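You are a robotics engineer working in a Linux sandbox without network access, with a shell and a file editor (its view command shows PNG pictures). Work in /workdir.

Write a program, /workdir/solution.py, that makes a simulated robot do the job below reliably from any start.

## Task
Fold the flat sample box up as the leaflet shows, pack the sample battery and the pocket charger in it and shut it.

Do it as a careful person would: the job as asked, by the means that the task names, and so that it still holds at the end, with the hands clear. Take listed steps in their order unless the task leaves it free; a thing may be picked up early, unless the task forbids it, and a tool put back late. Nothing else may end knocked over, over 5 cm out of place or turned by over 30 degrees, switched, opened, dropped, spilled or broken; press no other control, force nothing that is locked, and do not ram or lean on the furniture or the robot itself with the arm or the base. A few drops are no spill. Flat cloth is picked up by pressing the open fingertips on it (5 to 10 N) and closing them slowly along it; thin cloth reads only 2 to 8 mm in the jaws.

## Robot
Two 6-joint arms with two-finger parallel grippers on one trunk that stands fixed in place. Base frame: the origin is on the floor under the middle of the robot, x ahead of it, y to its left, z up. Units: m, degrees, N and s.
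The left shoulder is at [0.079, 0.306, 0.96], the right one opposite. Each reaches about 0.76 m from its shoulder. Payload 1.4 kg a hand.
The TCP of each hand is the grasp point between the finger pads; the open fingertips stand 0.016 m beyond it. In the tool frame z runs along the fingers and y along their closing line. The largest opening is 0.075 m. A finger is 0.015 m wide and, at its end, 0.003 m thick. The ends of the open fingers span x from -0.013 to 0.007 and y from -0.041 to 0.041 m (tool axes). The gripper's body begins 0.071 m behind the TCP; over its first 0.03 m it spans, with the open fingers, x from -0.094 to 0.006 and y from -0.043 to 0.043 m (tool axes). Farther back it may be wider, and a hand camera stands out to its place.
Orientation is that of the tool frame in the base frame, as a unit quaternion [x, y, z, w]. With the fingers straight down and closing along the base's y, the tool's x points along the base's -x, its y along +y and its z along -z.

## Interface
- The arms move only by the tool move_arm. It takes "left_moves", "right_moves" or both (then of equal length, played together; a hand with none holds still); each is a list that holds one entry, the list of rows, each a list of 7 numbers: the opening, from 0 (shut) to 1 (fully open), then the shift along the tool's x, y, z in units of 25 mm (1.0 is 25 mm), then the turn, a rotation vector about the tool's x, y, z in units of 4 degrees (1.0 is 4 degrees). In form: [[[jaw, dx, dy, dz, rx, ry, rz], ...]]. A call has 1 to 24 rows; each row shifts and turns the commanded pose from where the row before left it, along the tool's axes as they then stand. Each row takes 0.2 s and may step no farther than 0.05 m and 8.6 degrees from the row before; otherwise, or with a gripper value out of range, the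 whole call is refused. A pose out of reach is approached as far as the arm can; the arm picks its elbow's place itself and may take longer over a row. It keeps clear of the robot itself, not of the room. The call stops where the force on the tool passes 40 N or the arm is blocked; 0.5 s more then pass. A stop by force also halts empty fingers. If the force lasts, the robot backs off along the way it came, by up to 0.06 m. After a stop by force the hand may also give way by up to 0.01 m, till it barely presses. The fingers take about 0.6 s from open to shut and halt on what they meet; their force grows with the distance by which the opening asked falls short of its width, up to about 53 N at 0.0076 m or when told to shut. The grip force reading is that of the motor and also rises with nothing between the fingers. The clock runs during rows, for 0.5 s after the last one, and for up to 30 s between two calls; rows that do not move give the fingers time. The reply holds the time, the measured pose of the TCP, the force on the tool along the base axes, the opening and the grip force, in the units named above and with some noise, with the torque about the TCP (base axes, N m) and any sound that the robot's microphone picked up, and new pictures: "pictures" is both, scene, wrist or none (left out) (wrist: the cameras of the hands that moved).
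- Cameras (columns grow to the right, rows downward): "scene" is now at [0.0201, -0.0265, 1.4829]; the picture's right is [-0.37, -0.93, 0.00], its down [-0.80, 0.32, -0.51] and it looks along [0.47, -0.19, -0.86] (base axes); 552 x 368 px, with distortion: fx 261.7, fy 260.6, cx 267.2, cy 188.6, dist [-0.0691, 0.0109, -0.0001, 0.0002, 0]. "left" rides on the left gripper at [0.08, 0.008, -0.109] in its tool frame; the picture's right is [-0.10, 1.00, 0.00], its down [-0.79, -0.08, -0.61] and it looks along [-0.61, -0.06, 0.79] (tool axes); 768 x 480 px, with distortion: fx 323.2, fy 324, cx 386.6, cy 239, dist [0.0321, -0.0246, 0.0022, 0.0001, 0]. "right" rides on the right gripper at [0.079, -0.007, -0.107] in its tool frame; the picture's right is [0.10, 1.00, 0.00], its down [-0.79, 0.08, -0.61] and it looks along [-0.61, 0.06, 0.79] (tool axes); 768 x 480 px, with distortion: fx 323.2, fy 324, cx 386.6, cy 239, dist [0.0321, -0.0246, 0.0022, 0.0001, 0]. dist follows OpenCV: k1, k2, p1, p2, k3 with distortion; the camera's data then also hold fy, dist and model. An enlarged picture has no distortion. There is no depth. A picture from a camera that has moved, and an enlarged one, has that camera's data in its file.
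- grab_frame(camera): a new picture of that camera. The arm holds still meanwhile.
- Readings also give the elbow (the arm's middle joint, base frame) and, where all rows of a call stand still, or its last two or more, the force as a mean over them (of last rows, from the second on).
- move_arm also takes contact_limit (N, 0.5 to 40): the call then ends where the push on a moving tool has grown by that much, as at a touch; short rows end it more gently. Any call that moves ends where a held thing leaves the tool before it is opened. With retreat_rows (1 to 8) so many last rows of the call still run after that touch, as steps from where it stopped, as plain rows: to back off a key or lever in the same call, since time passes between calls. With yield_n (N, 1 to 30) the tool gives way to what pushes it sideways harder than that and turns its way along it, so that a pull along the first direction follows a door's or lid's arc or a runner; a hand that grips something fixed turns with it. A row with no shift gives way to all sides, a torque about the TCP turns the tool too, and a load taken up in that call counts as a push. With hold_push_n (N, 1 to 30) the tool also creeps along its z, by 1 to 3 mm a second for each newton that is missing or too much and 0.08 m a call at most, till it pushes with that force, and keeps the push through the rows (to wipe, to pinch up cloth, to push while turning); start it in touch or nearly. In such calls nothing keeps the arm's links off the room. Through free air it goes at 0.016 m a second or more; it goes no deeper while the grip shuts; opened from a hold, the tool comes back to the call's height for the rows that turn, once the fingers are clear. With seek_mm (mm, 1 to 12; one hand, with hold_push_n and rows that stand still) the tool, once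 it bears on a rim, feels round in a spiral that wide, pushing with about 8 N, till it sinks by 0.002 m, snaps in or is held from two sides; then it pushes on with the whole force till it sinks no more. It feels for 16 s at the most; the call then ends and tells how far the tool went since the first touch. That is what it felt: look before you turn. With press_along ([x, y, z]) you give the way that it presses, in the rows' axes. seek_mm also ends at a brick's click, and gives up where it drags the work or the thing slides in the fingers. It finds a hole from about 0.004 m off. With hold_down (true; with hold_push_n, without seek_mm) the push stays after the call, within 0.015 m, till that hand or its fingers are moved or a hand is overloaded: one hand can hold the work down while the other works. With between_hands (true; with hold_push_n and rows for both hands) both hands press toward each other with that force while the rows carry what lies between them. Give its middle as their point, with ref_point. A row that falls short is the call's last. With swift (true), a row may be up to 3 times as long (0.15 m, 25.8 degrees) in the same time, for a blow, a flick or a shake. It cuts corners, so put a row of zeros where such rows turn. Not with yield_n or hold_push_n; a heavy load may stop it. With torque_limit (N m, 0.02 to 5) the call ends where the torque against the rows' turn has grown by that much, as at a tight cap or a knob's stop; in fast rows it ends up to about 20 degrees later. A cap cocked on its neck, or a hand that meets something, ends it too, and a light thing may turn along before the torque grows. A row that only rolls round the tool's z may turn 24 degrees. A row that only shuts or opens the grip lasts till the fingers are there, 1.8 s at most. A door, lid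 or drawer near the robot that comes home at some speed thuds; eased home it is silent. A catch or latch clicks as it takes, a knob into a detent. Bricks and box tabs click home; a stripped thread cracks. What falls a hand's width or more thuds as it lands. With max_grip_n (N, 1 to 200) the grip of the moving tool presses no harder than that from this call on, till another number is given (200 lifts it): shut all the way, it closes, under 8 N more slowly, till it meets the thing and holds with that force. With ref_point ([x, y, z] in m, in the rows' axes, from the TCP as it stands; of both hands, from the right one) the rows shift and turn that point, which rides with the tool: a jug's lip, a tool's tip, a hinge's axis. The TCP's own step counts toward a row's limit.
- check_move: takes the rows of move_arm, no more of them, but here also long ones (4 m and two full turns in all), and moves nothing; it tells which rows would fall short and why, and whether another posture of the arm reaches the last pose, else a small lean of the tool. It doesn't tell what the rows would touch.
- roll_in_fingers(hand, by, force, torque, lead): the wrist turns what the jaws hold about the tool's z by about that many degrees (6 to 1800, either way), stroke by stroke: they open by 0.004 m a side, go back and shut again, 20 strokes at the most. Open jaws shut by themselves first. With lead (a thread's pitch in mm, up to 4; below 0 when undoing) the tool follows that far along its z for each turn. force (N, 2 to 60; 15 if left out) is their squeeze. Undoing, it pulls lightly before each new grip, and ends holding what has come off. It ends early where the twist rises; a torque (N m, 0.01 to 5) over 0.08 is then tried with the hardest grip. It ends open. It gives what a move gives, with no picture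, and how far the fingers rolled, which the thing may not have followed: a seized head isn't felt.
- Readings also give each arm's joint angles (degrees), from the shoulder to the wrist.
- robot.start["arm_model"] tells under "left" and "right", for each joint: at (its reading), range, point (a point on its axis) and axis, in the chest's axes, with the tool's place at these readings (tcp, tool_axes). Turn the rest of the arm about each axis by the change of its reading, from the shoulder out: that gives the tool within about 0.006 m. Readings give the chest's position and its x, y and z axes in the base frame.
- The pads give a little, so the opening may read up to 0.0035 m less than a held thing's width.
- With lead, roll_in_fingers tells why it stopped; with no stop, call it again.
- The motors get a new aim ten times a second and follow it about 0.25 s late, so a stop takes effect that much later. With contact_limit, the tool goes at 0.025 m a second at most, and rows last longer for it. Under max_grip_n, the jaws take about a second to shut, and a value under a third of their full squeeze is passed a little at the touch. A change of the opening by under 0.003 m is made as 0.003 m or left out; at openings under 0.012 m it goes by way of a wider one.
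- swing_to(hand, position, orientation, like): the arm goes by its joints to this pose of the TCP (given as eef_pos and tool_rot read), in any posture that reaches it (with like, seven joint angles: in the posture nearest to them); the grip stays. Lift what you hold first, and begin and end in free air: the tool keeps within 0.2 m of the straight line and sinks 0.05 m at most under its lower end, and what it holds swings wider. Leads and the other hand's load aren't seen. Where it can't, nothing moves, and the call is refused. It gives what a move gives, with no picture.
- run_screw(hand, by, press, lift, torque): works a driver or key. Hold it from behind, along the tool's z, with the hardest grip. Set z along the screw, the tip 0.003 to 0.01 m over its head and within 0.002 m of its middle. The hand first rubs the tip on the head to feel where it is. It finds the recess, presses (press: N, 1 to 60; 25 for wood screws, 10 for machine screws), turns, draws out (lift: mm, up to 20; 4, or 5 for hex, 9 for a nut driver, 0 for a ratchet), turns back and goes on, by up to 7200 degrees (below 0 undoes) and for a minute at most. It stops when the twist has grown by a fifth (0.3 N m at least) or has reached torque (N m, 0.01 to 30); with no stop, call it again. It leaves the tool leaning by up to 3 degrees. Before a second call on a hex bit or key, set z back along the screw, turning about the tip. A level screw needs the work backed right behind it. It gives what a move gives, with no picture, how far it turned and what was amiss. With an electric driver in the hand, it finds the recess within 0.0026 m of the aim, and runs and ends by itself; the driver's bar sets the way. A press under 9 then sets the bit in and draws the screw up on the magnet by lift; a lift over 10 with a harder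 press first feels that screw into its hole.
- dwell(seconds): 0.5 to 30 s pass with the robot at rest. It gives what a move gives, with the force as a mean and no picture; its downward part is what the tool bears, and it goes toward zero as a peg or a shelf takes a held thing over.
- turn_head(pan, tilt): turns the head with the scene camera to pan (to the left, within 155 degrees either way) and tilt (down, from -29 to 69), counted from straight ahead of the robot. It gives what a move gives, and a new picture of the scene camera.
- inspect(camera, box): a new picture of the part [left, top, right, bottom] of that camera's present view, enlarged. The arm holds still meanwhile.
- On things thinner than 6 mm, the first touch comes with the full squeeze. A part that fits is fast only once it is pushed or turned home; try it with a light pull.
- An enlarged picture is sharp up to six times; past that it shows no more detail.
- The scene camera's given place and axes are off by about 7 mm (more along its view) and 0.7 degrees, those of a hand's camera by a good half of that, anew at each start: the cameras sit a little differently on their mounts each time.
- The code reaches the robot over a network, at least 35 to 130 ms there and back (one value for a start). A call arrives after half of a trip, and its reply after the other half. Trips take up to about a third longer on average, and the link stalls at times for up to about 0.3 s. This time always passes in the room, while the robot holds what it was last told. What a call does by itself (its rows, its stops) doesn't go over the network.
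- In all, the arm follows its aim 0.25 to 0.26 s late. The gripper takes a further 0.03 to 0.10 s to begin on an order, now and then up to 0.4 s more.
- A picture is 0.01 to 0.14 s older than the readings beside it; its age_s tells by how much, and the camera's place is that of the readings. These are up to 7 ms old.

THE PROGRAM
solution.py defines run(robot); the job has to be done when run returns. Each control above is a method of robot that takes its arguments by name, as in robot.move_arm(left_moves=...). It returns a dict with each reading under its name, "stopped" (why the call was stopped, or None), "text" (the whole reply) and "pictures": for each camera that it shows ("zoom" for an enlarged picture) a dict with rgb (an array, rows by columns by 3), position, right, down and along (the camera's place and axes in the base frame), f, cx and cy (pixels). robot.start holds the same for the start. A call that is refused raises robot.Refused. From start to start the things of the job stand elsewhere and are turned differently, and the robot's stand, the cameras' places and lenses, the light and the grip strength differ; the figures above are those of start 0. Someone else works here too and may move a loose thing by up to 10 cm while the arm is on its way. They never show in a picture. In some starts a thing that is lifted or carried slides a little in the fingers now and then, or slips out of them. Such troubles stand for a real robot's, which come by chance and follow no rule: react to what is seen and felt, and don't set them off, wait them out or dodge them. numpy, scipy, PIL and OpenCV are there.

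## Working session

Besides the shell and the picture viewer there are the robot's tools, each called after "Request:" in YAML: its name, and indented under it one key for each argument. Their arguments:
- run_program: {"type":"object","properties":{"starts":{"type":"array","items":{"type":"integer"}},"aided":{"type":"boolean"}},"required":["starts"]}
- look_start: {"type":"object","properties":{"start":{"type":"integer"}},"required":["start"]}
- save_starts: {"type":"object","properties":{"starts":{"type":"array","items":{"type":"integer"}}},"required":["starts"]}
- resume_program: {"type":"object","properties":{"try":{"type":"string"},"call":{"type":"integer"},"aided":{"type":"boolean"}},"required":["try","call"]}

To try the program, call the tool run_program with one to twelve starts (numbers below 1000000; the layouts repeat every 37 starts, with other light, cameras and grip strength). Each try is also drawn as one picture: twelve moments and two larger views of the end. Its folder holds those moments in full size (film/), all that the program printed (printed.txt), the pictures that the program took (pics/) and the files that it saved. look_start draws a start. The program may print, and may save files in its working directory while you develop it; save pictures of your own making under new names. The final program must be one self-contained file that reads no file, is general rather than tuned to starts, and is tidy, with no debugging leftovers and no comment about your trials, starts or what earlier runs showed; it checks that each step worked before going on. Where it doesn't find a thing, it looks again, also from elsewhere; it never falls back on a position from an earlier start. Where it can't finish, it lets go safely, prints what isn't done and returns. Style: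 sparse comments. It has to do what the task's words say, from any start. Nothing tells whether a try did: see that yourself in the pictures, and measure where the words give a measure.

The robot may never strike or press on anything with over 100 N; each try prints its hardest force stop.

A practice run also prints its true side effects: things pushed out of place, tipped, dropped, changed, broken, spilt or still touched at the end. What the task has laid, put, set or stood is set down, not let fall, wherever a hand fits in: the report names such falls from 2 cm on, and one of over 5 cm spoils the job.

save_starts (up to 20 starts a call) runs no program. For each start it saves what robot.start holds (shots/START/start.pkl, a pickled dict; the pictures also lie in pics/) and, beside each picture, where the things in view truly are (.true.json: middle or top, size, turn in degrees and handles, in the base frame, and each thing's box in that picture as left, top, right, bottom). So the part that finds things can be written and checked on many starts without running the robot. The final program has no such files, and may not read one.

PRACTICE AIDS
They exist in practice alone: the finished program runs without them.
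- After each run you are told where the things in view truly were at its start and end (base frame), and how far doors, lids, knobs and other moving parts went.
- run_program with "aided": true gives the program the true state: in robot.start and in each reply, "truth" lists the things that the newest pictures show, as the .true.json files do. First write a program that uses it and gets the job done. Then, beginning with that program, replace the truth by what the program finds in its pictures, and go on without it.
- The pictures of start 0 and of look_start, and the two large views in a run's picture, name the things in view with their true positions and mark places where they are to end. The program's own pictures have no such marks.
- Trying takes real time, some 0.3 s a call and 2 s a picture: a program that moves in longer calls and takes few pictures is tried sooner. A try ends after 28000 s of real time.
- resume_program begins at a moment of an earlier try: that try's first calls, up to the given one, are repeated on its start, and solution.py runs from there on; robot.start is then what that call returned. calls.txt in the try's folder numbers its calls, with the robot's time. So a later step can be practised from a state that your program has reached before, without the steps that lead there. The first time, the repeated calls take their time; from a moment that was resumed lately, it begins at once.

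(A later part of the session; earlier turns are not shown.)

Request:
run_program:
  starts: [614,615,616,618,619,30,31,32,33,34,35,36]

```text
start 614: the program ran to its end; ended at 1162 s after 477 calls; force stops 0; side effects: none; picture: runs/103_start614/film.png
truly, at the start (base frame, m): flat sample box middle [0.448, -0.084, 0.741], turned 11.0 degrees; sample battery middle [0.532, 0.323, 0.748], turned 139.0 degrees; flat sample box inside top [0.448, -0.082, 0.743], turned 11.0 degrees; pocket charger middle [0.334, -0.377, 0.749], turned 157.0 degrees; flat sample box left front ear middle [0.353, -0.197, 0.741], turned to -0.0 degrees (shut 90.0, open 0.0); flat sample box left side middle [0.335, -0.106, 0.741], turned to -0.0 degrees (shut 90.0, open 0.0); flat sample box front wall middle [0.467, -0.177, 0.741], turned to -0.0 degrees (shut 90.0, open 0.0); flat sample box wall top middle [0.474, -0.209, 0.741], turned to -0.0 degrees (shut 90.0, open 0.0); flat sample box inner wall middle [0.48, -0.24, 0.741], turned to -0.0 degrees (shut 90.0, open 0.0); flat sample box left back ear middle [0.317, -0.016, 0.741], turned to 0.0 degrees (shut 90.0, open 0.0); flat sample box back wall middle [0.429, 0.01, 0.741], turned to -0.0 degrees (shut 90.0, open 0.0); flat sample box right front ear middle [0.58, -0.152, 0.741], turned to -0.0 degrees (shut 90.0, open 0.0); flat sample box right side middle [0.562, -0.061, 0.741], turned to -0.0 degrees (shut 90.0, open 0.0); flat sample box left lid wing middle [0.31, 0.082, 0.741], turned to 0.0 degrees (shut 90.0, open 0.0); flat sample box lid middle [0.412, 0.099, 0.741], turned to -0.0 degrees (shut 90.0, open 0.0); flat sample box right back ear middle [0.543, 0.03, 0.741], turned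 to 0.0 degrees (shut 90.0, open 0.0)
truly, at the end (base frame, m): flat sample box middle [0.393, -0.05, 0.741], turned -4.0 degrees; sample battery middle [0.359, -0.037, 0.751], turned 177.0 degrees; flat sample box wall top middle [0.389, -0.114, 0.8], turned to 87.7 degrees (shut 90.0, open 0.0); flat sample box front wall middle [0.389, -0.117, 0.771], turned to 89.5 degrees (shut 90.0, open 0.0)
truly, parts that move: flat sample box left front ear turns from 90 (shut) to 0 (open) degrees: -0 at the start, -8.2 to 150.4 on the way, 89.6 at the end; flat sample box left side turns from 90 (shut) to 0 (open) degrees: -0 at the start, -0 to 138.7 on the way, 90 at the end; flat sample box front wall turns from 90 (shut) to 0 (open) degrees: -0 at the start, -0 to 90.6 on the way, 89.5 at the end; flat sample box wall top turns from 90 (shut) to 0 (open) degrees: -0 at the start, -0.1 to 96.9 on the way, 87.7 at the end; flat sample box inner wall turns from 90 (shut) to 0 (open) degrees: -0 at the start, -0 to 92.5 on the way, 91.6 at the end; flat sample box left back ear turns from 90 (shut) to 0 (open) degrees: 0 at the start, -8.2 to 150.4 on the way, 89.5 at the end; flat sample box back wall turns from 90 (shut) to 0 (open) degrees: -0 at the start, -0.3 to 90.4 on the way, 87.8 at the end; flat sample box right front ear turns from 90 (shut) to 0 (open) degrees: -0 at the start, -0 to 151.8 on the way, 89.6 at the end
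The box is folded, packed and shut.

start 615: the program ran to its end; ended at 1133 s after 488 calls; force stops 0; side effects: none; picture: runs/103_start615/film.png
truly, at the start (base frame, m): flat sample box middle [0.394, 0.098, 0.741], turned -165.0 degrees; sample battery middle [0.506, 0.33, 0.748], turned -130.0 degrees; flat sample box inside top [0.395, 0.097, 0.743], turned -165.0 degrees; pocket charger middle [0.546, -0.236, 0.749], turned -167.0 degrees; flat sample box lid flap middle [0.463, -0.165, 0.741], turned to -0.0 degrees (shut 90.0, open 0.0); flat sample box inner wall middle [0.354, 0.253, 0.741], turned to -0.0 degrees (shut 90.0, open 0.0); flat sample box right lid wing middle [0.342, -0.111, 0.741], turned to 0.0 degrees (shut 90.0, open 0.0); flat sample box wall top middle [0.362, 0.222, 0.741], turned to -0.0 degrees (shut 90.0, open 0.0); flat sample box front wall middle [0.37, 0.191, 0.741], turned to -0.0 degrees (shut 90.0, open 0.0); flat sample box right front ear middle [0.259, 0.159, 0.741], turned to -0.0 degrees (shut 90.0, open 0.0); flat sample box lid middle [0.441, -0.082, 0.741], turned to -0.0 degrees (shut 90.0, open 0.0)
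truly, at the end (base frame, m): flat sample box middle [0.404, 0.039, 0.741], turned 179.0 degrees; sample battery middle [0.369, 0.034, 0.751], turned 179.0 degrees; flat sample box wall top middle [0.404, 0.102, 0.8], turned to 82.0 degrees (shut 90.0, open 0.0)
truly, parts that move: flat sample box lid flap turns from 90 (shut) to 0 (open) degrees: -0 at the start, -17.2 to 117.3 on the way, 85.8 at the end; flat sample box inner wall turns from 90 (shut) to 0 (open) degrees: -0 at the start, -0 to 110.7 on the way, 98.4 at the end; flat sample box right lid wing turns from 90 (shut) to 0 (open) degrees: 0 at the start, 0 to 151 on the way, 89.3 at the end; flat sample box wall top turns from 90 (shut) to 0 (open) degrees: -0 at the start, -0.1 to 96.3 on the way, 82 at the end; flat sample box front wall turns from 90 (shut) to 0 (open) degrees: -0 at the start, -0 to 91.7 on the way, 89.6 at the end; flat sample box right front ear turns from 90 (shut) to 0 (open) degrees: -0 at the start, -2 to 151.3 on the way, 89.6 at the end; flat sample box lid turns from 90 (shut) to 0 (open) degrees: -0 at the start, -0 to 92.9 on the way, 92.9 at the end; flat sample box left front ear turns from 90 (shut) to 0 (open) degrees: -0 at the start, -3.3 to 148.7 on the way, 89.6 at the end
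The box is folded, packed and shut.

start 616: the program ran to its end; ended at 1312 s after 541 calls; force stops 0; side effects: none; picture: runs/103_start616/film.png
truly, at the start (base frame, m): flat sample box middle [0.407, -0.066, 0.741], turned 153.0 degrees; sample battery middle [0.478, 0.338, 0.748], turned 165.0 degrees; flat sample box inside top [0.406, -0.067, 0.743], turned 153.0 degrees; pocket charger middle [0.427, -0.459, 0.749], turned 159.0 degrees; flat sample box lid flap middle [0.282, -0.307, 0.741], turned to 0.0 degrees (shut 90.0, open 0.0); flat sample box left lid wing middle [0.412, -0.282, 0.741], turned to 0.0 degrees (shut 90.0, open 0.0); flat sample box lid middle [0.321, -0.231, 0.741], turned to -0.0 degrees (shut 90.0, open 0.0); flat sample box right lid wing middle [0.228, -0.186, 0.741], turned to 0.0 degrees (shut 90.0, open 0.0); flat sample box left back ear middle [0.467, -0.201, 0.741], turned to 0.0 degrees (shut 90.0, open 0.0); flat sample box right front ear middle [0.347, 0.069, 0.741], turned to -0.0 degrees (shut 90.0, open 0.0)
truly, at the end (base frame, m): flat sample box middle [0.393, 0.053, 0.741], turned 178.0 degrees; sample battery middle [0.354, 0.045, 0.751], turned -1.0 degrees; flat sample box wall top middle [0.395, 0.117, 0.8], turned to 81.1 degrees (shut 90.0, open 0.0); flat sample box front wall middle [0.395, 0.12, 0.771], turned to 89.6 degrees (shut 90.0, open 0.0)
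truly, parts that move: flat sample box lid flap turns from 90 (shut) to 0 (open) degrees: 0 at the start, -18.7 to 112.5 on the way, 84.7 at the end; flat sample box left lid wing turns from 90 (shut) to 0 (open) degrees: 0 at the start, 0 to 151.6 on the way, 89.8 at the end; flat sample box lid turns from 90 (shut) to 0 (open) degrees: -0 at the start, -0 to 95.1 on the way, 95.1 at the end; flat sample box right lid wing turns from 90 (shut) to 0 (open) degrees: 0 at the start, 0 to 151 on the way, 89.3 at the end; flat sample box left back ear turns from 90 (shut) to 0 (open) degrees: 0 at the start, -2.5 to 149.8 on the way, 89.5 at the end; flat sample box right front ear turns from 90 (shut) to 0 (open) degrees: -0 at the start, -3.3 to 151 on the way, 89.6 at the end; flat sample box back wall turns from 90 (shut) to 0 (open) degrees: -0 at the start, -1 to 90.4 on the way, 88 at the end; flat sample box right side turns from 90 (shut) to 0 (open) degrees: -0 at the start, -0 to 136.2 on the way, 89.8 at the end
The box is folded, packed and shut.

start 618: the program ran to its end; ended at 1174 s after 486 calls; force stops 0; side effects: none; picture: runs/103_start618/film.png
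truly, at the start (base frame, m): flat sample box middle [0.505, 0.079, 0.741], turned -146.0 degrees; sample battery middle [0.659, 0.36, 0.748], turned 6.0 degrees; flat sample box inside top [0.506, 0.078, 0.743], turned -146.0 degrees; pocket charger middle [0.507, -0.4, 0.749], turned 154.0 degrees; flat sample box inner wall middle [0.416, 0.213, 0.741], turned to -0.0 degrees (shut 90.0, open 0.0); flat sample box wall top middle [0.434, 0.186, 0.741], turned to -0.0 degrees (shut 90.0, open 0.0); flat sample box left front ear middle [0.55, 0.22, 0.741], turned to -0.0 degrees (shut 90.0, open 0.0)
truly, at the end (base frame, m): flat sample box middle [0.408, 0.043, 0.741], turned 177.0 degrees; sample battery middle [0.371, 0.04, 0.751], turned -3.0 degrees; flat sample box wall top middle [0.411, 0.106, 0.8], turned to 85.4 degrees (shut 90.0, open 0.0)
truly, parts that move: flat sample box inner wall turns from 90 (shut) to 0 (open) degrees: -0 at the start, -0 to 100.3 on the way, 95 at the end; flat sample box wall top turns from 90 (shut) to 0 (open) degrees: -0 at the start, -0 to 97 on the way, 85.4 at the end; flat sample box left front ear turns from 90 (shut) to 0 (open) degrees: -0 at the start, -2.9 to 152.3 on the way, 89.6 at the end; flat sample box front wall turns from 90 (shut) to 0 (open) degrees: -0 at the start, -0 to 91 on the way, 89.6 at the end; flat sample box right front ear turns from 90 (shut) to 0 (open) degrees: -0 at the start, -6.2 to 151 on the way, 89.6 at the end; flat sample box left side turns from 90 (shut) to 0 (open) degrees: -0 at the start, -0 to 136 on the way, 89.7 at the end; flat sample box right side turns from 90 (shut) to 0 (open) degrees: -0 at the start, -0 to 137 on the way, 89.4 at the end; flat sample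 box back wall turns from 90 (shut) to 0 (open) degrees: -0 at the start, -0.6 to 90.4 on the way, 87.8 at the end
The box is folded, packed and shut.

start 619: the program ran to its end; ended at 1263 s after 539 calls; force stops 0; side effects: none; picture: runs/103_start619/film.png
truly, at the start (base frame, m): flat sample box middle [0.488, -0.035, 0.741], turned -179.0 degrees; sample battery middle [0.387, 0.318, 0.748], turned -143.0 degrees; flat sample box inside top [0.488, -0.037, 0.743], turned -179.0 degrees; pocket charger middle [0.696, -0.35, 0.749], turned -138.0 degrees; flat sample box right front ear middle [0.37, 0.056, 0.741], turned to -0.0 degrees (shut 90.0, open 0.0); flat sample box inner wall middle [0.485, 0.125, 0.741], turned to -0.0 degrees (shut 90.0, open 0.0); flat sample box wall top middle [0.485, 0.093, 0.741], turned to -0.0 degrees (shut 90.0, open 0.0); flat sample box front wall middle [0.486, 0.061, 0.741], turned to -0.0 degrees (shut 90.0, open 0.0); flat sample box right side middle [0.372, -0.037, 0.741], turned to -0.0 degrees (shut 90.0, open 0.0); flat sample box left front ear middle [0.601, 0.06, 0.741], turned to -0.0 degrees (shut 90.0, open 0.0); flat sample box lid flap middle [0.493, -0.307, 0.741], turned to -0.0 degrees (shut 90.0, open 0.0); flat sample box right back ear middle [0.374, -0.13, 0.741], turned to 0.0 degrees (shut 90.0, open 0.0); flat sample box left side middle [0.603, -0.033, 0.741], turned to -0.0 degrees (shut 90.0, open 0.0); flat sample box back wall middle [0.489, -0.131, 0.741], turned to -0.0 degrees (shut 90.0, open 0.0); flat sample box right lid wing middle [0.388, -0.226, 0.741], turned to 0.0 degrees (shut 90.0, open 0.0); flat sample box lid middle [0.491, -0.221, 0.741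], turned to -0.0 degrees (shut 90.0, open 0.0)
truly, at the end (base frame, m): flat sample box middle [0.409, 0.054, 0.741], turned -179.0 degrees; sample battery middle [0.374, 0.049, 0.751], turned -179.0 degrees; pocket charger middle [0.448, 0.046, 0.752], turned -178.0 degrees; flat sample box wall top middle [0.408, 0.117, 0.8], turned to 85.8 degrees (shut 90.0, open 0.0)
truly, parts that move: flat sample box right front ear turns from 90 (shut) to 0 (open) degrees: -0 at the start, -3.6 to 151.2 on the way, 89.6 at the end; flat sample box inner wall turns from 90 (shut) to 0 (open) degrees: -0 at the start, -0 to 98 on the way, 93.5 at the end; flat sample box wall top turns from 90 (shut) to 0 (open) degrees: -0 at the start, -0 to 96.2 on the way, 85.8 at the end; flat sample box front wall turns from 90 (shut) to 0 (open) degrees: -0 at the start, -0 to 92.1 on the way, 89.5 at the end; flat sample box right side turns from 90 (shut) to 0 (open) degrees: -0 at the start, -0 to 136 on the way, 89.4 at the end; flat sample box left front ear turns from 90 (shut) to 0 (open) degrees: -0 at the start, -0 to 150.6 on the way, 89.6 at the end; flat sample box lid flap turns from 90 (shut) to 0 (open) degrees: -0 at the start, -17.1 to 114.4 on the way, 86.8 at the end; flat sample box right back ear turns from 90 (shut) to 0 (open) degrees: 0 at the start, -3.6 to 150.7 on the way, 89.4 at the end
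Hitch: stopped in row 7 (left hand): the held thing left the tool; the commanded pose is now the measured one
The box is folded, packed and shut.

start 30: the program ran to its end; ended at 1123 s after 466 calls; force stops 0; side effects: none; picture: runs/103_start30/film.png
truly, at the start (base frame, m): flat sample box middle [0.396, 0.0, 0.741], turned -2.0 degrees; sample battery middle [0.34, 0.341, 0.748], turned 102.0 degrees; flat sample box inside top [0.396, 0.002, 0.743], turned -2.0 degrees; pocket charger middle [0.266, -0.291, 0.749], turned 128.0 degrees; flat sample box left back ear middle [0.284, 0.097, 0.741], turned to 0.0 degrees (shut 90.0, open 0.0); flat sample box left front ear middle [0.278, -0.089, 0.741], turned to -0.0 degrees (shut 90.0, open 0.0); flat sample box left lid wing middle [0.299, 0.193, 0.741], turned to 0.0 degrees (shut 90.0, open 0.0); flat sample box wall top middle [0.392, -0.128, 0.741], turned to -0.0 degrees (shut 90.0, open 0.0); flat sample box front wall middle [0.393, -0.096, 0.741], turned to -0.0 degrees (shut 90.0, open 0.0); flat sample box inner wall middle [0.391, -0.16, 0.741], turned to -0.0 degrees (shut 90.0, open 0.0); flat sample box back wall middle [0.399, 0.096, 0.741], turned to -0.0 degrees (shut 90.0, open 0.0); flat sample box lid middle [0.402, 0.186, 0.741], turned to -0.0 degrees (shut 90.0, open 0.0); flat sample box left side middle [0.28, 0.004, 0.741], turned to -0.0 degrees (shut 90.0, open 0.0); flat sample box lid flap middle [0.405, 0.272, 0.741], turned to -0.0 degrees (shut 90.0, open 0.0); flat sample box right front ear middle [0.508, -0.096, 0.741], turned to -0.0 degrees (shut 90.0, open 0.0); flat sample box right lid wing middle [0.506, 0.186, 0.741], turned to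 0.0 degrees (shut 90.0, open 0.0)
truly, at the end (base frame, m): flat sample box middle [0.408, -0.053, 0.741], turned -1.0 degrees; sample battery middle [0.374, -0.046, 0.751], turned -1.0 degrees; flat sample box wall top middle [0.407, -0.117, 0.8], turned to 81.2 degrees (shut 90.0, open 0.0)
truly, parts that move: flat sample box left back ear turns from 90 (shut) to 0 (open) degrees: 0 at the start, -4 to 151.5 on the way, 89.4 at the end; flat sample box left front ear turns from 90 (shut) to 0 (open) degrees: -0 at the start, -4 to 151.3 on the way, 89.6 at the end; flat sample box left lid wing turns from 90 (shut) to 0 (open) degrees: 0 at the start, 0 to 149.8 on the way, 88.5 at the end; flat sample box wall top turns from 90 (shut) to 0 (open) degrees: -0 at the start, -0 to 96.3 on the way, 81.2 at the end; flat sample box front wall turns from 90 (shut) to 0 (open) degrees: -0 at the start, -0 to 91 on the way, 89.6 at the end; flat sample box inner wall turns from 90 (shut) to 0 (open) degrees: -0 at the start, -0 to 99.2 on the way, 98.1 at the end; flat sample box back wall turns from 90 (shut) to 0 (open) degrees: -0 at the start, -0 to 90.4 on the way, 87.8 at the end; flat sample box lid turns from 90 (shut) to 0 (open) degrees: -0 at the start, -0 to 92 on the way, 92 at the end
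The box is folded, packed and shut.

start 31: the program ran to its end; ended at 1265 s after 516 calls; force stops 0; side effects: none; picture: runs/103_start31/film.png
truly, at the start (base frame, m): flat sample box middle [0.456, -0.046, 0.741], turned 30.0 degrees; sample battery middle [0.615, 0.312, 0.748], turned -78.0 degrees; flat sample box inside top [0.456, -0.045, 0.743], turned 30.0 degrees; pocket charger middle [0.593, -0.339, 0.749], turned -16.0 degrees; flat sample box lid flap middle [0.319, 0.189, 0.741], turned to -0.0 degrees (shut 90.0, open 0.0); flat sample box right lid wing middle [0.45, 0.169, 0.741], turned to 0.0 degrees (shut 90.0, open 0.0); flat sample box lid middle [0.363, 0.115, 0.741], turned to -0.0 degrees (shut 90.0, open 0.0); flat sample box left front ear middle [0.403, -0.184, 0.741], turned to -0.0 degrees (shut 90.0, open 0.0); flat sample box left lid wing middle [0.272, 0.065, 0.741], turned to 0.0 degrees (shut 90.0, open 0.0)
truly, at the end (base frame, m): flat sample box middle [0.414, -0.051, 0.741], turned -1.0 degrees; sample battery middle [0.377, -0.042, 0.751], turned -1.0 degrees; flat sample box wall top middle [0.413, -0.114, 0.8], turned to 83.7 degrees (shut 90.0, open 0.0)
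truly, parts that move: flat sample box lid flap turns from 90 (shut) to 0 (open) degrees: -0 at the start, -15.4 to 112 on the way, 86.9 at the end; flat sample box right lid wing turns from 90 (shut) to 0 (open) degrees: 0 at the start, 0 to 151.1 on the way, 89.4 at the end; flat sample box lid turns from 90 (shut) to 0 (open) degrees: -0 at the start, -0.1 to 92.9 on the way, 92.9 at the end; flat sample box left front ear turns from 90 (shut) to 0 (open) degrees: -0 at the start, -3.4 to 150.8 on the way, 89.6 at the end; flat sample box left lid wing turns from 90 (shut) to 0 (open) degrees: 0 at the start, 0 to 151 on the way, 89.4 at the end; flat sample box back wall turns from 90 (shut) to 0 (open) degrees: -0 at the start, -0.6 to 90.4 on the way, 87.9 at the end; flat sample box right back ear turns from 90 (shut) to 0 (open) degrees: 0 at the start, 0 to 148.6 on the way, 89.5 at the end; flat sample box left back ear turns from 90 (shut) to 0 (open) degrees: 0 at the start, -3.4 to 150.9 on the way, 89.4 at the end
The box is folded, packed and shut.

start 32: the program ran to its end; ended at 1258 s after 718 calls; force stops 0; side effects: none; picture: runs/103_start32/film.png
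truly, at the start (base frame, m): flat sample box middle [0.379, -0.116, 0.741], turned 161.0 degrees; sample battery middle [0.393, 0.264, 0.748], turned -80.0 degrees; flat sample box inside top [0.378, -0.117, 0.743], turned 161.0 degrees; pocket charger middle [0.391, -0.451, 0.749], turned -38.0 degrees; flat sample box right front ear middle [0.3, 0.009, 0.741], turned to -0.0 degrees (shut 90.0, open 0.0); flat sample box lid middle [0.318, -0.292, 0.741], turned to -0.0 degrees (shut 90.0, open 0.0); flat sample box left lid wing middle [0.415, -0.328, 0.741], turned to 0.0 degrees (shut 90.0, open 0.0); flat sample box lid flap middle [0.29, -0.373, 0.741], turned to -0.0 degrees (shut 90.0, open 0.0); flat sample box right side middle [0.269, -0.078, 0.741], turned to -0.0 degrees (shut 90.0, open 0.0); flat sample box back wall middle [0.348, -0.206, 0.741], turned to -0.0 degrees (shut 90.0, open 0.0); flat sample box left back ear middle [0.458, -0.241, 0.741], turned to 0.0 degrees (shut 90.0, open 0.0); flat sample box right lid wing middle [0.219, -0.261, 0.741], turned to 0.0 degrees (shut 90.0, open 0.0); flat sample box front wall middle [0.41, -0.025, 0.741], turned to -0.0 degrees (shut 90.0, open 0.0); flat sample box wall top middle [0.42, 0.005, 0.741], turned to -0.0 degrees (shut 90.0, open 0.0); flat sample box inner wall middle [0.431, 0.036, 0.741], turned to -0.0 degrees (shut 90.0, open 0.0); flat sample box right back ear middle [0.239, -0.166, 0.741], turned to 0.0 degrees (shut 90.0, open 0.0)
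truly, at the end (base frame, m): flat sample box middle [0.413, -0.241, 0.741], turned 161.0 degrees; sample battery middle [0.379, -0.232, 0.751], turned 161.0 degrees; flat sample box inside top [0.412, -0.243, 0.743], turned 161.0 degrees; pocket charger middle [0.386, -0.541, 0.749], turned -41.0 degrees; flat sample box lid flap middle [0.339, -0.453, 0.848], turned to 61.4 degrees (shut 90.0, open 0.0); flat sample box right lid wing middle [0.281, -0.37, 0.81], turned to 90.2 degrees (shut 90.0, open 0.0); flat sample box lid middle [0.355, -0.406, 0.79], turned to 17.4 degrees (shut 90.0, open 0.0); flat sample box left lid wing middle [0.436, -0.424, 0.81], turned to 89.6 degrees (shut 90.0, open 0.0); flat sample box back wall middle [0.381, -0.331, 0.749], turned to 15.5 degrees (shut 90.0, open 0.0); flat sample box right back ear middle [0.337, -0.282, 0.771], turned to 89.3 degrees (shut 90.0, open 0.0); flat sample box left back ear middle [0.446, -0.319, 0.77], turned to 90.1 degrees (shut 90.0, open 0.0); flat sample box right side middle [0.33, -0.212, 0.771], turned to 88.9 degrees (shut 90.0, open 0.0); flat sample box left side middle [0.494, -0.27, 0.771], turned to 90.4 degrees (shut 90.0, open 0.0); flat sample box wall top middle [0.434, -0.181, 0.8], turned to 84.1 degrees (shut 90.0, open 0.0); flat sample box inner wall middle [0.432, -0.185, 0.772], turned to 95.2 degrees (shut 90.0, open 0.0); flat sample box right front ear middle [0.379, -0.162, 0.771], turned to 89.6 degrees (shut 90.0, open 0.0)
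truly, parts that move: flat sample box right front ear turns from 90 (shut) to 0 (open) degrees: -0 at the start, -13.3 to 151 on the way, 89.6 at the end; flat sample box lid turns from 90 (shut) to 0 (open) degrees: -0 at the start, -0 to 40.5 on the way, 17.4 at the end; flat sample box left lid wing turns from 90 (shut) to 0 (open) degrees: 0 at the start, 0 to 150.3 on the way, 89.6 at the end; flat sample box lid flap turns from 90 (shut) to 0 (open) degrees: -0 at the start, -15.7 to 104.9 on the way, 61.4 at the end; flat sample box right side turns from 90 (shut) to 0 (open) degrees: -0 at the start, -0 to 141.2 on the way, 88.9 at the end; flat sample box back wall turns from 90 (shut) to 0 (open) degrees: -0 at the start, -0.9 to 74.5 on the way, 15.5 at the end; flat sample box left back ear turns from 90 (shut) to 0 (open) degrees: 0 at the start, -2 to 152.1 on the way, 90.1 at the end; flat sample box right lid wing turns from 90 (shut) to 0 (open) degrees: 0 at the start, 0 to 151.6 on the way, 90.2 at the end
Hitch: the charger is not to be seen
Hitch: the charger is not to be seen
Hitch: the charger is not to be seen
Hitch: the charger is not to be seen
Hitch: the charger is not to be seen
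Hitch: the charger is not to be seen
Hitch: the charger is not to be seen
Hitch: the charger is not to be seen
Not done: packing the charger, tucking the flap in, shutting the lid.

start 33: the program ran to its end; ended at 1287 s after 564 calls; force stops 0; side effects: none; picture: runs/103_start33/film.png
truly, at the start (base frame, m): flat sample box middle [0.489, -0.154, 0.741], turned 13.0 degrees; sample battery middle [0.422, 0.27, 0.748], turned -117.0 degrees; flat sample box inside top [0.488, -0.152, 0.743], turned 13.0 degrees; pocket charger middle [0.497, -0.441, 0.749], turned -161.0 degrees; flat sample box left lid wing middle [0.344, 0.006, 0.741], turned to 0.0 degrees (shut 90.0, open 0.0); flat sample box left side middle [0.376, -0.181, 0.741], turned to -0.0 degrees (shut 90.0, open 0.0); flat sample box left front ear middle [0.398, -0.271, 0.741], turned to -0.0 degrees (shut 90.0, open 0.0); flat sample box left back ear middle [0.355, -0.09, 0.741], turned to 0.0 degrees (shut 90.0, open 0.0); flat sample box lid flap middle [0.426, 0.111, 0.741], turned to -0.0 degrees (shut 90.0, open 0.0); flat sample box lid middle [0.446, 0.027, 0.741], turned to -0.0 degrees (shut 90.0, open 0.0); flat sample box front wall middle [0.511, -0.247, 0.741], turned to -0.0 degrees (shut 90.0, open 0.0); flat sample box back wall middle [0.467, -0.061, 0.741], turned to -0.0 degrees (shut 90.0, open 0.0); flat sample box wall top middle [0.519, -0.278, 0.741], turned to -0.0 degrees (shut 90.0, open 0.0); flat sample box inner wall middle [0.526, -0.309, 0.741], turned to -0.0 degrees (shut 90.0, open 0.0); flat sample box right lid wing middle [0.545, 0.054, 0.741], turned to 0.0 degrees (shut 90.0, open 0.0); flat sample box right side middle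 [0.601, -0.127, 0.741], turned to -0.0 degrees (shut 90.0, open 0.0)
truly, at the end (base frame, m): flat sample box middle [0.399, -0.045, 0.741], turned -1.0 degrees; sample battery middle [0.361, -0.039, 0.751], turned 179.0 degrees; flat sample box wall top middle [0.399, -0.109, 0.8], turned to 86.9 degrees (shut 90.0, open 0.0); flat sample box front wall middle [0.399, -0.112, 0.771], turned to 89.5 degrees (shut 90.0, open 0.0)
truly, parts that move: flat sample box left lid wing turns from 90 (shut) to 0 (open) degrees: 0 at the start, 0 to 150.8 on the way, 89.3 at the end; flat sample box left side turns from 90 (shut) to 0 (open) degrees: -0 at the start, -0 to 136.3 on the way, 89.3 at the end; flat sample box left front ear turns from 90 (shut) to 0 (open) degrees: -0 at the start, -5.7 to 150.5 on the way, 89.6 at the end; flat sample box left back ear turns from 90 (shut) to 0 (open) degrees: 0 at the start, -5.6 to 150.9 on the way, 89.4 at the end; flat sample box lid flap turns from 90 (shut) to 0 (open) degrees: -0 at the start, -15.2 to 111.7 on the way, 87.6 at the end; flat sample box lid turns from 90 (shut) to 0 (open) degrees: -0 at the start, -0.1 to 92.2 on the way, 92.1 at the end; flat sample box front wall turns from 90 (shut) to 0 (open) degrees: -0 at the start, -0 to 92.1 on the way, 89.5 at the end; flat sample box back wall turns from 90 (shut) to 0 (open) degrees: -0 at the start, -0.5 to 90.4 on the way, 87.8 at the end
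Hitch: the fingers are off their mark
The box is folded, packed and shut.

start 34: the program ran to its end; ended at 96 s after 95 calls; force stops 0; side effects: none; picture: runs/103_start34/film.png
truly, at the start (base frame, m): flat sample box middle [0.303, -0.137, 0.741], turned 18.0 degrees; sample battery middle [0.341, 0.173, 0.748], turned 43.0 degrees; flat sample box inside top [0.303, -0.135, 0.743], turned 18.0 degrees; pocket charger middle [0.279, -0.44, 0.749], turned -172.0 degrees; flat sample box lid middle [0.245, 0.04, 0.741], turned to -0.0 degrees (shut 90.0, open 0.0); flat sample box back wall middle [0.274, -0.046, 0.741], turned to -0.0 degrees (shut 90.0, open 0.0); flat sample box right lid wing middle [0.343, 0.075, 0.741], turned to 0.0 degrees (shut 90.0, open 0.0); flat sample box inner wall middle [0.353, -0.289, 0.741], turned to -0.0 degrees (shut 90.0, open 0.0); flat sample box lid flap middle [0.219, 0.122, 0.741], turned to -0.0 degrees (shut 90.0, open 0.0); flat sample box right back ear middle [0.384, -0.013, 0.741], turned to 0.0 degrees (shut 90.0, open 0.0); flat sample box left lid wing middle [0.146, 0.011, 0.741], turned to 0.0 degrees (shut 90.0, open 0.0); flat sample box wall top middle [0.343, -0.259, 0.741], turned to -0.0 degrees (shut 90.0, open 0.0); flat sample box left back ear middle [0.165, -0.085, 0.741], turned to 0.0 degrees (shut 90.0, open 0.0); flat sample box left front ear middle [0.222, -0.261, 0.741], turned to -0.0 degrees (shut 90.0, open 0.0); flat sample box front wall middle [0.333, -0.228, 0.741], turned to -0.0 degrees (shut 90.0, open 0.0); flat sample box right side middle [0.413, -0.101, 0.741], turned to -0.0 degrees (shut 90.0, open 0.0)
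truly, at the end (base frame, m): flat sample box middle [0.303, -0.137, 0.741], turned 18.0 degrees; sample battery middle [0.341, 0.173, 0.748], turned 43.0 degrees; flat sample box inside top [0.303, -0.135, 0.743], turned 18.0 degrees; pocket charger middle [0.279, -0.44, 0.749], turned -172.0 degrees; flat sample box inner wall middle [0.353, -0.289, 0.741], turned to -0.0 degrees (shut 90.0, open 0.0); flat sample box left front ear middle [0.222, -0.261, 0.741], turned to -0.0 degrees (shut 90.0, open 0.0); flat sample box wall top middle [0.343, -0.259, 0.741], turned to -0.0 degrees (shut 90.0, open 0.0); flat sample box front wall middle [0.333, -0.228, 0.741], turned to -0.0 degrees (shut 90.0, open 0.0); flat sample box left side middle [0.193, -0.173, 0.741], turned to -0.0 degrees (shut 90.0, open 0.0); flat sample box right front ear middle [0.442, -0.189, 0.741], turned to -0.0 degrees (shut 90.0, open 0.0); flat sample box lid flap middle [0.219, 0.122, 0.741], turned to -0.0 degrees (shut 90.0, open 0.0)
truly, parts that move: flat sample box lid turns from 90 (shut) to 0 (open) degrees: -0 at the start, -0 to -0 on the way, -0 at the end; flat sample box back wall turns from 90 (shut) to 0 (open) degrees: -0 at the start, -0 to -0 on the way, -0 at the end; flat sample box right lid wing turns from 90 (shut) to 0 (open) degrees: 0 at the start, 0 to 0 on the way, 0 at the end; flat sample box inner wall turns from 90 (shut) to 0 (open) degrees: -0 at the start, -0 to -0 on the way, -0 at the end; flat sample box lid flap turns from 90 (shut) to 0 (open) degrees: -0 at the start, -0 to -0 on the way, -0 at the end; flat sample box right back ear turns from 90 (shut) to 0 (open) degrees: 0 at the start, 0 to 0 on the way, 0 at the end; flat sample box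 left lid wing turns from 90 (shut) to 0 (open) degrees: 0 at the start, 0 to 0 on the way, 0 at the end; flat sample box wall top turns from 90 (shut) to 0 (open) degrees: -0 at the start, -0 to -0 on the way, -0 at the end
Hitch: the box is not to be seen
Hitch: the box is not to be seen
Hitch: the box is not to be seen
Not done: all of the job.

start 35: the program ran to its end; ended at 1246 s after 512 calls; force stops 0; side effects: none; picture: runs/103_start35/film.png
truly, at the start (base frame, m): flat sample box middle [0.419, 0.033, 0.741], turned 4.0 degrees; sample battery middle [0.364, 0.459, 0.748], turned -125.0 degrees; flat sample box inside top [0.419, 0.035, 0.743], turned 4.0 degrees; pocket charger middle [0.407, -0.251, 0.749], turned 12.0 degrees; flat sample box left front ear middle [0.31, -0.067, 0.741], turned to -0.0 degrees (shut 90.0, open 0.0); flat sample box front wall middle [0.426, -0.062, 0.741], turned to -0.0 degrees (shut 90.0, open 0.0); flat sample box wall top middle [0.428, -0.095, 0.741], turned to -0.0 degrees (shut 90.0, open 0.0); flat sample box left side middle [0.303, 0.025, 0.741], turned to -0.0 degrees (shut 90.0, open 0.0); flat sample box inner wall middle [0.43, -0.126, 0.741], turned to -0.0 degrees (shut 90.0, open 0.0); flat sample box left back ear middle [0.297, 0.118, 0.741], turned to 0.0 degrees (shut 90.0, open 0.0); flat sample box left lid wing middle [0.302, 0.215, 0.741], turned to 0.0 degrees (shut 90.0, open 0.0); flat sample box right front ear middle [0.541, -0.051, 0.741], turned to -0.0 degrees (shut 90.0, open 0.0); flat sample box back wall middle [0.412, 0.129, 0.741], turned to -0.0 degrees (shut 90.0, open 0.0); flat sample box lid middle [0.406, 0.219, 0.741], turned to -0.0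 degrees (shut 90.0, open 0.0); flat sample box right side middle [0.534, 0.041, 0.741], turned to -0.0 degrees (shut 90.0, open 0.0); flat sample box lid flap middle [0.4, 0.305, 0.741], turned to -0.0 degrees (shut 90.0, open 0.0)
truly, at the end (base frame, m): flat sample box middle [0.414, -0.046, 0.741], turned -1.0 degrees; sample battery middle [0.379, -0.04, 0.751], turned -1.0 degrees; pocket charger middle [0.451, -0.039, 0.752], turned -1.0 degrees; flat sample box wall top middle [0.412, -0.109, 0.8], turned to 87.1 degrees (shut 90.0, open 0.0); flat sample box front wall middle [0.412, -0.112, 0.771], turned to 89.5 degrees (shut 90.0, open 0.0)
truly, parts that move: flat sample box left front ear turns from 90 (shut) to 0 (open) degrees: -0 at the start, -9.9 to 150.8 on the way, 89.6 at the end; flat sample box front wall turns from 90 (shut) to 0 (open) degrees: -0 at the start, -0 to 90.6 on the way, 89.5 at the end; flat sample box wall top turns from 90 (shut) to 0 (open) degrees: -0 at the start, -0.1 to 97 on the way, 87.1 at the end; flat sample box left side turns from 90 (shut) to 0 (open) degrees: -0 at the start, -0 to 139.1 on the way, 89.3 at the end; flat sample box inner wall turns from 90 (shut) to 0 (open) degrees: -0 at the start, -0 to 104.6 on the way, 92.3 at the end; flat sample box left back ear turns from 90 (shut) to 0 (open) degrees: 0 at the start, -9.8 to 151.1 on the way, 89.4 at the end; flat sample box left lid wing turns from 90 (shut) to 0 (open) degrees: 0 at the start, 0 to 151 on the way, 89.2 at the end; flat sample box right front ear turns from 90 (shut) to 0 (open) degrees: -0 at the start, -2.9 to 151.2 on the way, 89.6 at the end
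The box is folded, packed and shut.

start 36: the program ran to its end; ended at 1181 s after 506 calls; force stops 0; side effects: none; picture: runs/103_start36/film.png
truly, at the start (base frame, m): flat sample box middle [0.405, -0.103, 0.741], turned 179.0 degrees; sample battery middle [0.456, 0.156, 0.748], turned -108.0 degrees; flat sample box inside top [0.405, -0.105, 0.743], turned 179.0 degrees; pocket charger middle [0.458, -0.457, 0.749], turned -115.0 degrees; flat sample box right front ear middle [0.291, -0.008, 0.741], turned to -0.0 degrees (shut 90.0, open 0.0); flat sample box right side middle [0.289, -0.101, 0.741], turned to -0.0 degrees (shut 90.0, open 0.0); flat sample box wall top middle [0.407, 0.025, 0.741], turned to -0.0 degrees (shut 90.0, open 0.0); flat sample box front wall middle [0.407, -0.008, 0.741], turned to -0.0 degrees (shut 90.0, open 0.0); flat sample box inner wall middle [0.408, 0.057, 0.741], turned to -0.0 degrees (shut 90.0, open 0.0); flat sample box right back ear middle [0.287, -0.194, 0.741], turned to 0.0 degrees (shut 90.0, open 0.0); flat sample box left front ear middle [0.522, -0.013, 0.741], turned to -0.0 degrees (shut 90.0, open 0.0); flat sample box back wall middle [0.403, -0.199, 0.741], turned to -0.0 degrees (shut 90.0, open 0.0); flat sample box left side middle [0.52, -0.106, 0.741], turned to -0.0 degrees (shut 90.0, open 0.0); flat sample box lid flap middle [0.399, -0.375, 0.741], turned to -0.0 degrees (shut 90.0, open 0.0); flat sample box right lid wing middle [0.298, -0.291, 0.741], turned to 0.0 degrees (shut 90.0, open 0.0); flat sample box left back ear middle [0.518, -0.198, 0.741], turned to 0.0 degrees (shut 90.0, open 0.0)
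truly, at the end (base frame, m): flat sample box middle [0.399, 0.054, 0.741], turned -180.0 degrees; sample battery middle [0.364, 0.047, 0.751], turned -179.0 degrees; flat sample box wall top middle [0.398, 0.118, 0.8], turned to 80.8 degrees (shut 90.0, open 0.0); flat sample box front wall middle [0.398, 0.121, 0.771], turned to 89.6 degrees (shut 90.0, open 0.0)
truly, parts that move: flat sample box right front ear turns from 90 (shut) to 0 (open) degrees: -0 at the start, -2.2 to 151.5 on the way, 89.6 at the end; flat sample box right side turns from 90 (shut) to 0 (open) degrees: -0 at the start, -0 to 134.9 on the way, 90.3 at the end; flat sample box wall top turns from 90 (shut) to 0 (open) degrees: -0 at the start, -0.1 to 93.7 on the way, 80.8 at the end; flat sample box front wall turns from 90 (shut) to 0 (open) degrees: -0 at the start, -0 to 91.8 on the way, 89.6 at the end; flat sample box inner wall turns from 90 (shut) to 0 (open) degrees: -0 at the start, -0.2 to 99.4 on the way, 98.4 at the end; flat sample box right back ear turns from 90 (shut) to 0 (open) degrees: 0 at the start, -2.1 to 151 on the way, 89.5 at the end; flat sample box left front ear turns from 90 (shut) to 0 (open) degrees: -0 at the start, -3.8 to 152.2 on the way, 89.6 at the end; flat sample box back wall turns from 90 (shut) to 0 (open) degrees: -0 at the start, -1 to 90.4 on the way, 88 at the end
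The box is folded, packed and shut.
```

```bash
cd /workdir && ls runs | tail -15 && ls runs/103_start32 runs/103_start34 && ls runs/103_start34/pics && cat runs/103_start34/printed.txt && cat runs/103_start32/printed.txt && md5sum solution.py
```

```text
102_start565
102_start566
102_start575
103_start30
103_start31
103_start32
103_start33
103_start34
103_start35
103_start36
103_start614
103_start615
103_start616
103_start618
103_start619
runs/103_start32:
calls.txt
film
film.png
pics
printed.txt
solution.py

runs/103_start34:
calls.txt
film
film.png
pics
printed.txt
solution.py
000_left.json
000_left.png
000_right.json
000_right.png
000_scene.json
000_scene.png
006_scene.json
006_scene.png
007_zoom.json
007_zoom.png
008_scene.json
008_scene.png
009_zoom.json
009_zoom.png
010_scene.json
010_scene.png
011_zoom.json
011_zoom.png
013_left.json
013_left.png
016_scene.json
016_scene.png
017_zoom.json
017_zoom.png
018_zoom.json
018_zoom.png
019_zoom.json
019_zoom.png
020_scene.json
020_scene.png
021_zoom.json
021_zoom.png
022_scene.json
022_scene.png
023_zoom.json
023_zoom.png
024_scene.json
024_scene.png
025_zoom.json
025_zoom.png
026_scene.json
026_scene.png
027_zoom.json
027_zoom.png
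029_left.json
029_left.png
031_zoom.json
031_zoom.png
034_right.json
034_right.png
036_zoom.json
036_zoom.png
039_zoom.json
039_zoom.png
040_scene.json
040_scene.png
041_zoom.json
041_zoom.png
042_scene.json
042_scene.png
043_zoom.json
043_zoom.png
045_left.json
045_left.png
048_scene.json
048_scene.png
049_zoom.json
049_zoom.png
050_zoom.json
050_zoom.png
051_zoom.json
051_zoom.png
052_scene.json
052_scene.png
053_zoom.json
053_zoom.png
054_scene.json
054_scene.png
055_zoom.json
055_zoom.png
056_scene.json
056_scene.png
057_zoom.json
057_zoom.png
058_scene.json
058_scene.png
059_zoom.json
059_zoom.png
061_left.json
061_left.png
063_zoom.json
063_zoom.png
066_right.json
066_right.png
068_zoom.json
068_zoom.png
071_zoom.json
071_zoom.png
072_scene.json
072_scene.png
073_zoom.json
073_zoom.png
074_scene.json
074_scene.png
075_zoom.json
075_zoom.png
077_left.json
077_left.png
080_scene.json
080_scene.png
081_zoom.json
081_zoom.png
082_zoom.json
082_zoom.png
083_zoom.json
083_zoom.png
084_scene.json
084_scene.png
085_zoom.json
085_zoom.png
086_scene.json
086_scene.png
087_zoom.json
087_zoom.png
088_scene.json
088_scene.png
089_zoom.json
089_zoom.png
090_scene.json
090_scene.png
091_zoom.json
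091_zoom.png
093_left.json
093_left.png
095_zoom.json
095_zoom.png
098_right.json
098_right.png
100_zoom.json
100_zoom.png
Hitch: the box is not to be seen
Hitch: the box is not to be seen
Hitch: the box is not to be seen
Not done: all of the job.
Hitch: the charger is not to be seen
Hitch: the charger is not to be seen
Hitch: the charger is not to be seen
Hitch: the charger is not to be seen
Hitch: the charger is not to be seen
Hitch: the charger is not to be seen
Hitch: the charger is not to be seen
Hitch: the charger is not to be seen
Not done: packing the charger, tucking the flap in, shutting the lid.
df70862c1fcc6934fd19fc136a066e3c  solution.py
```

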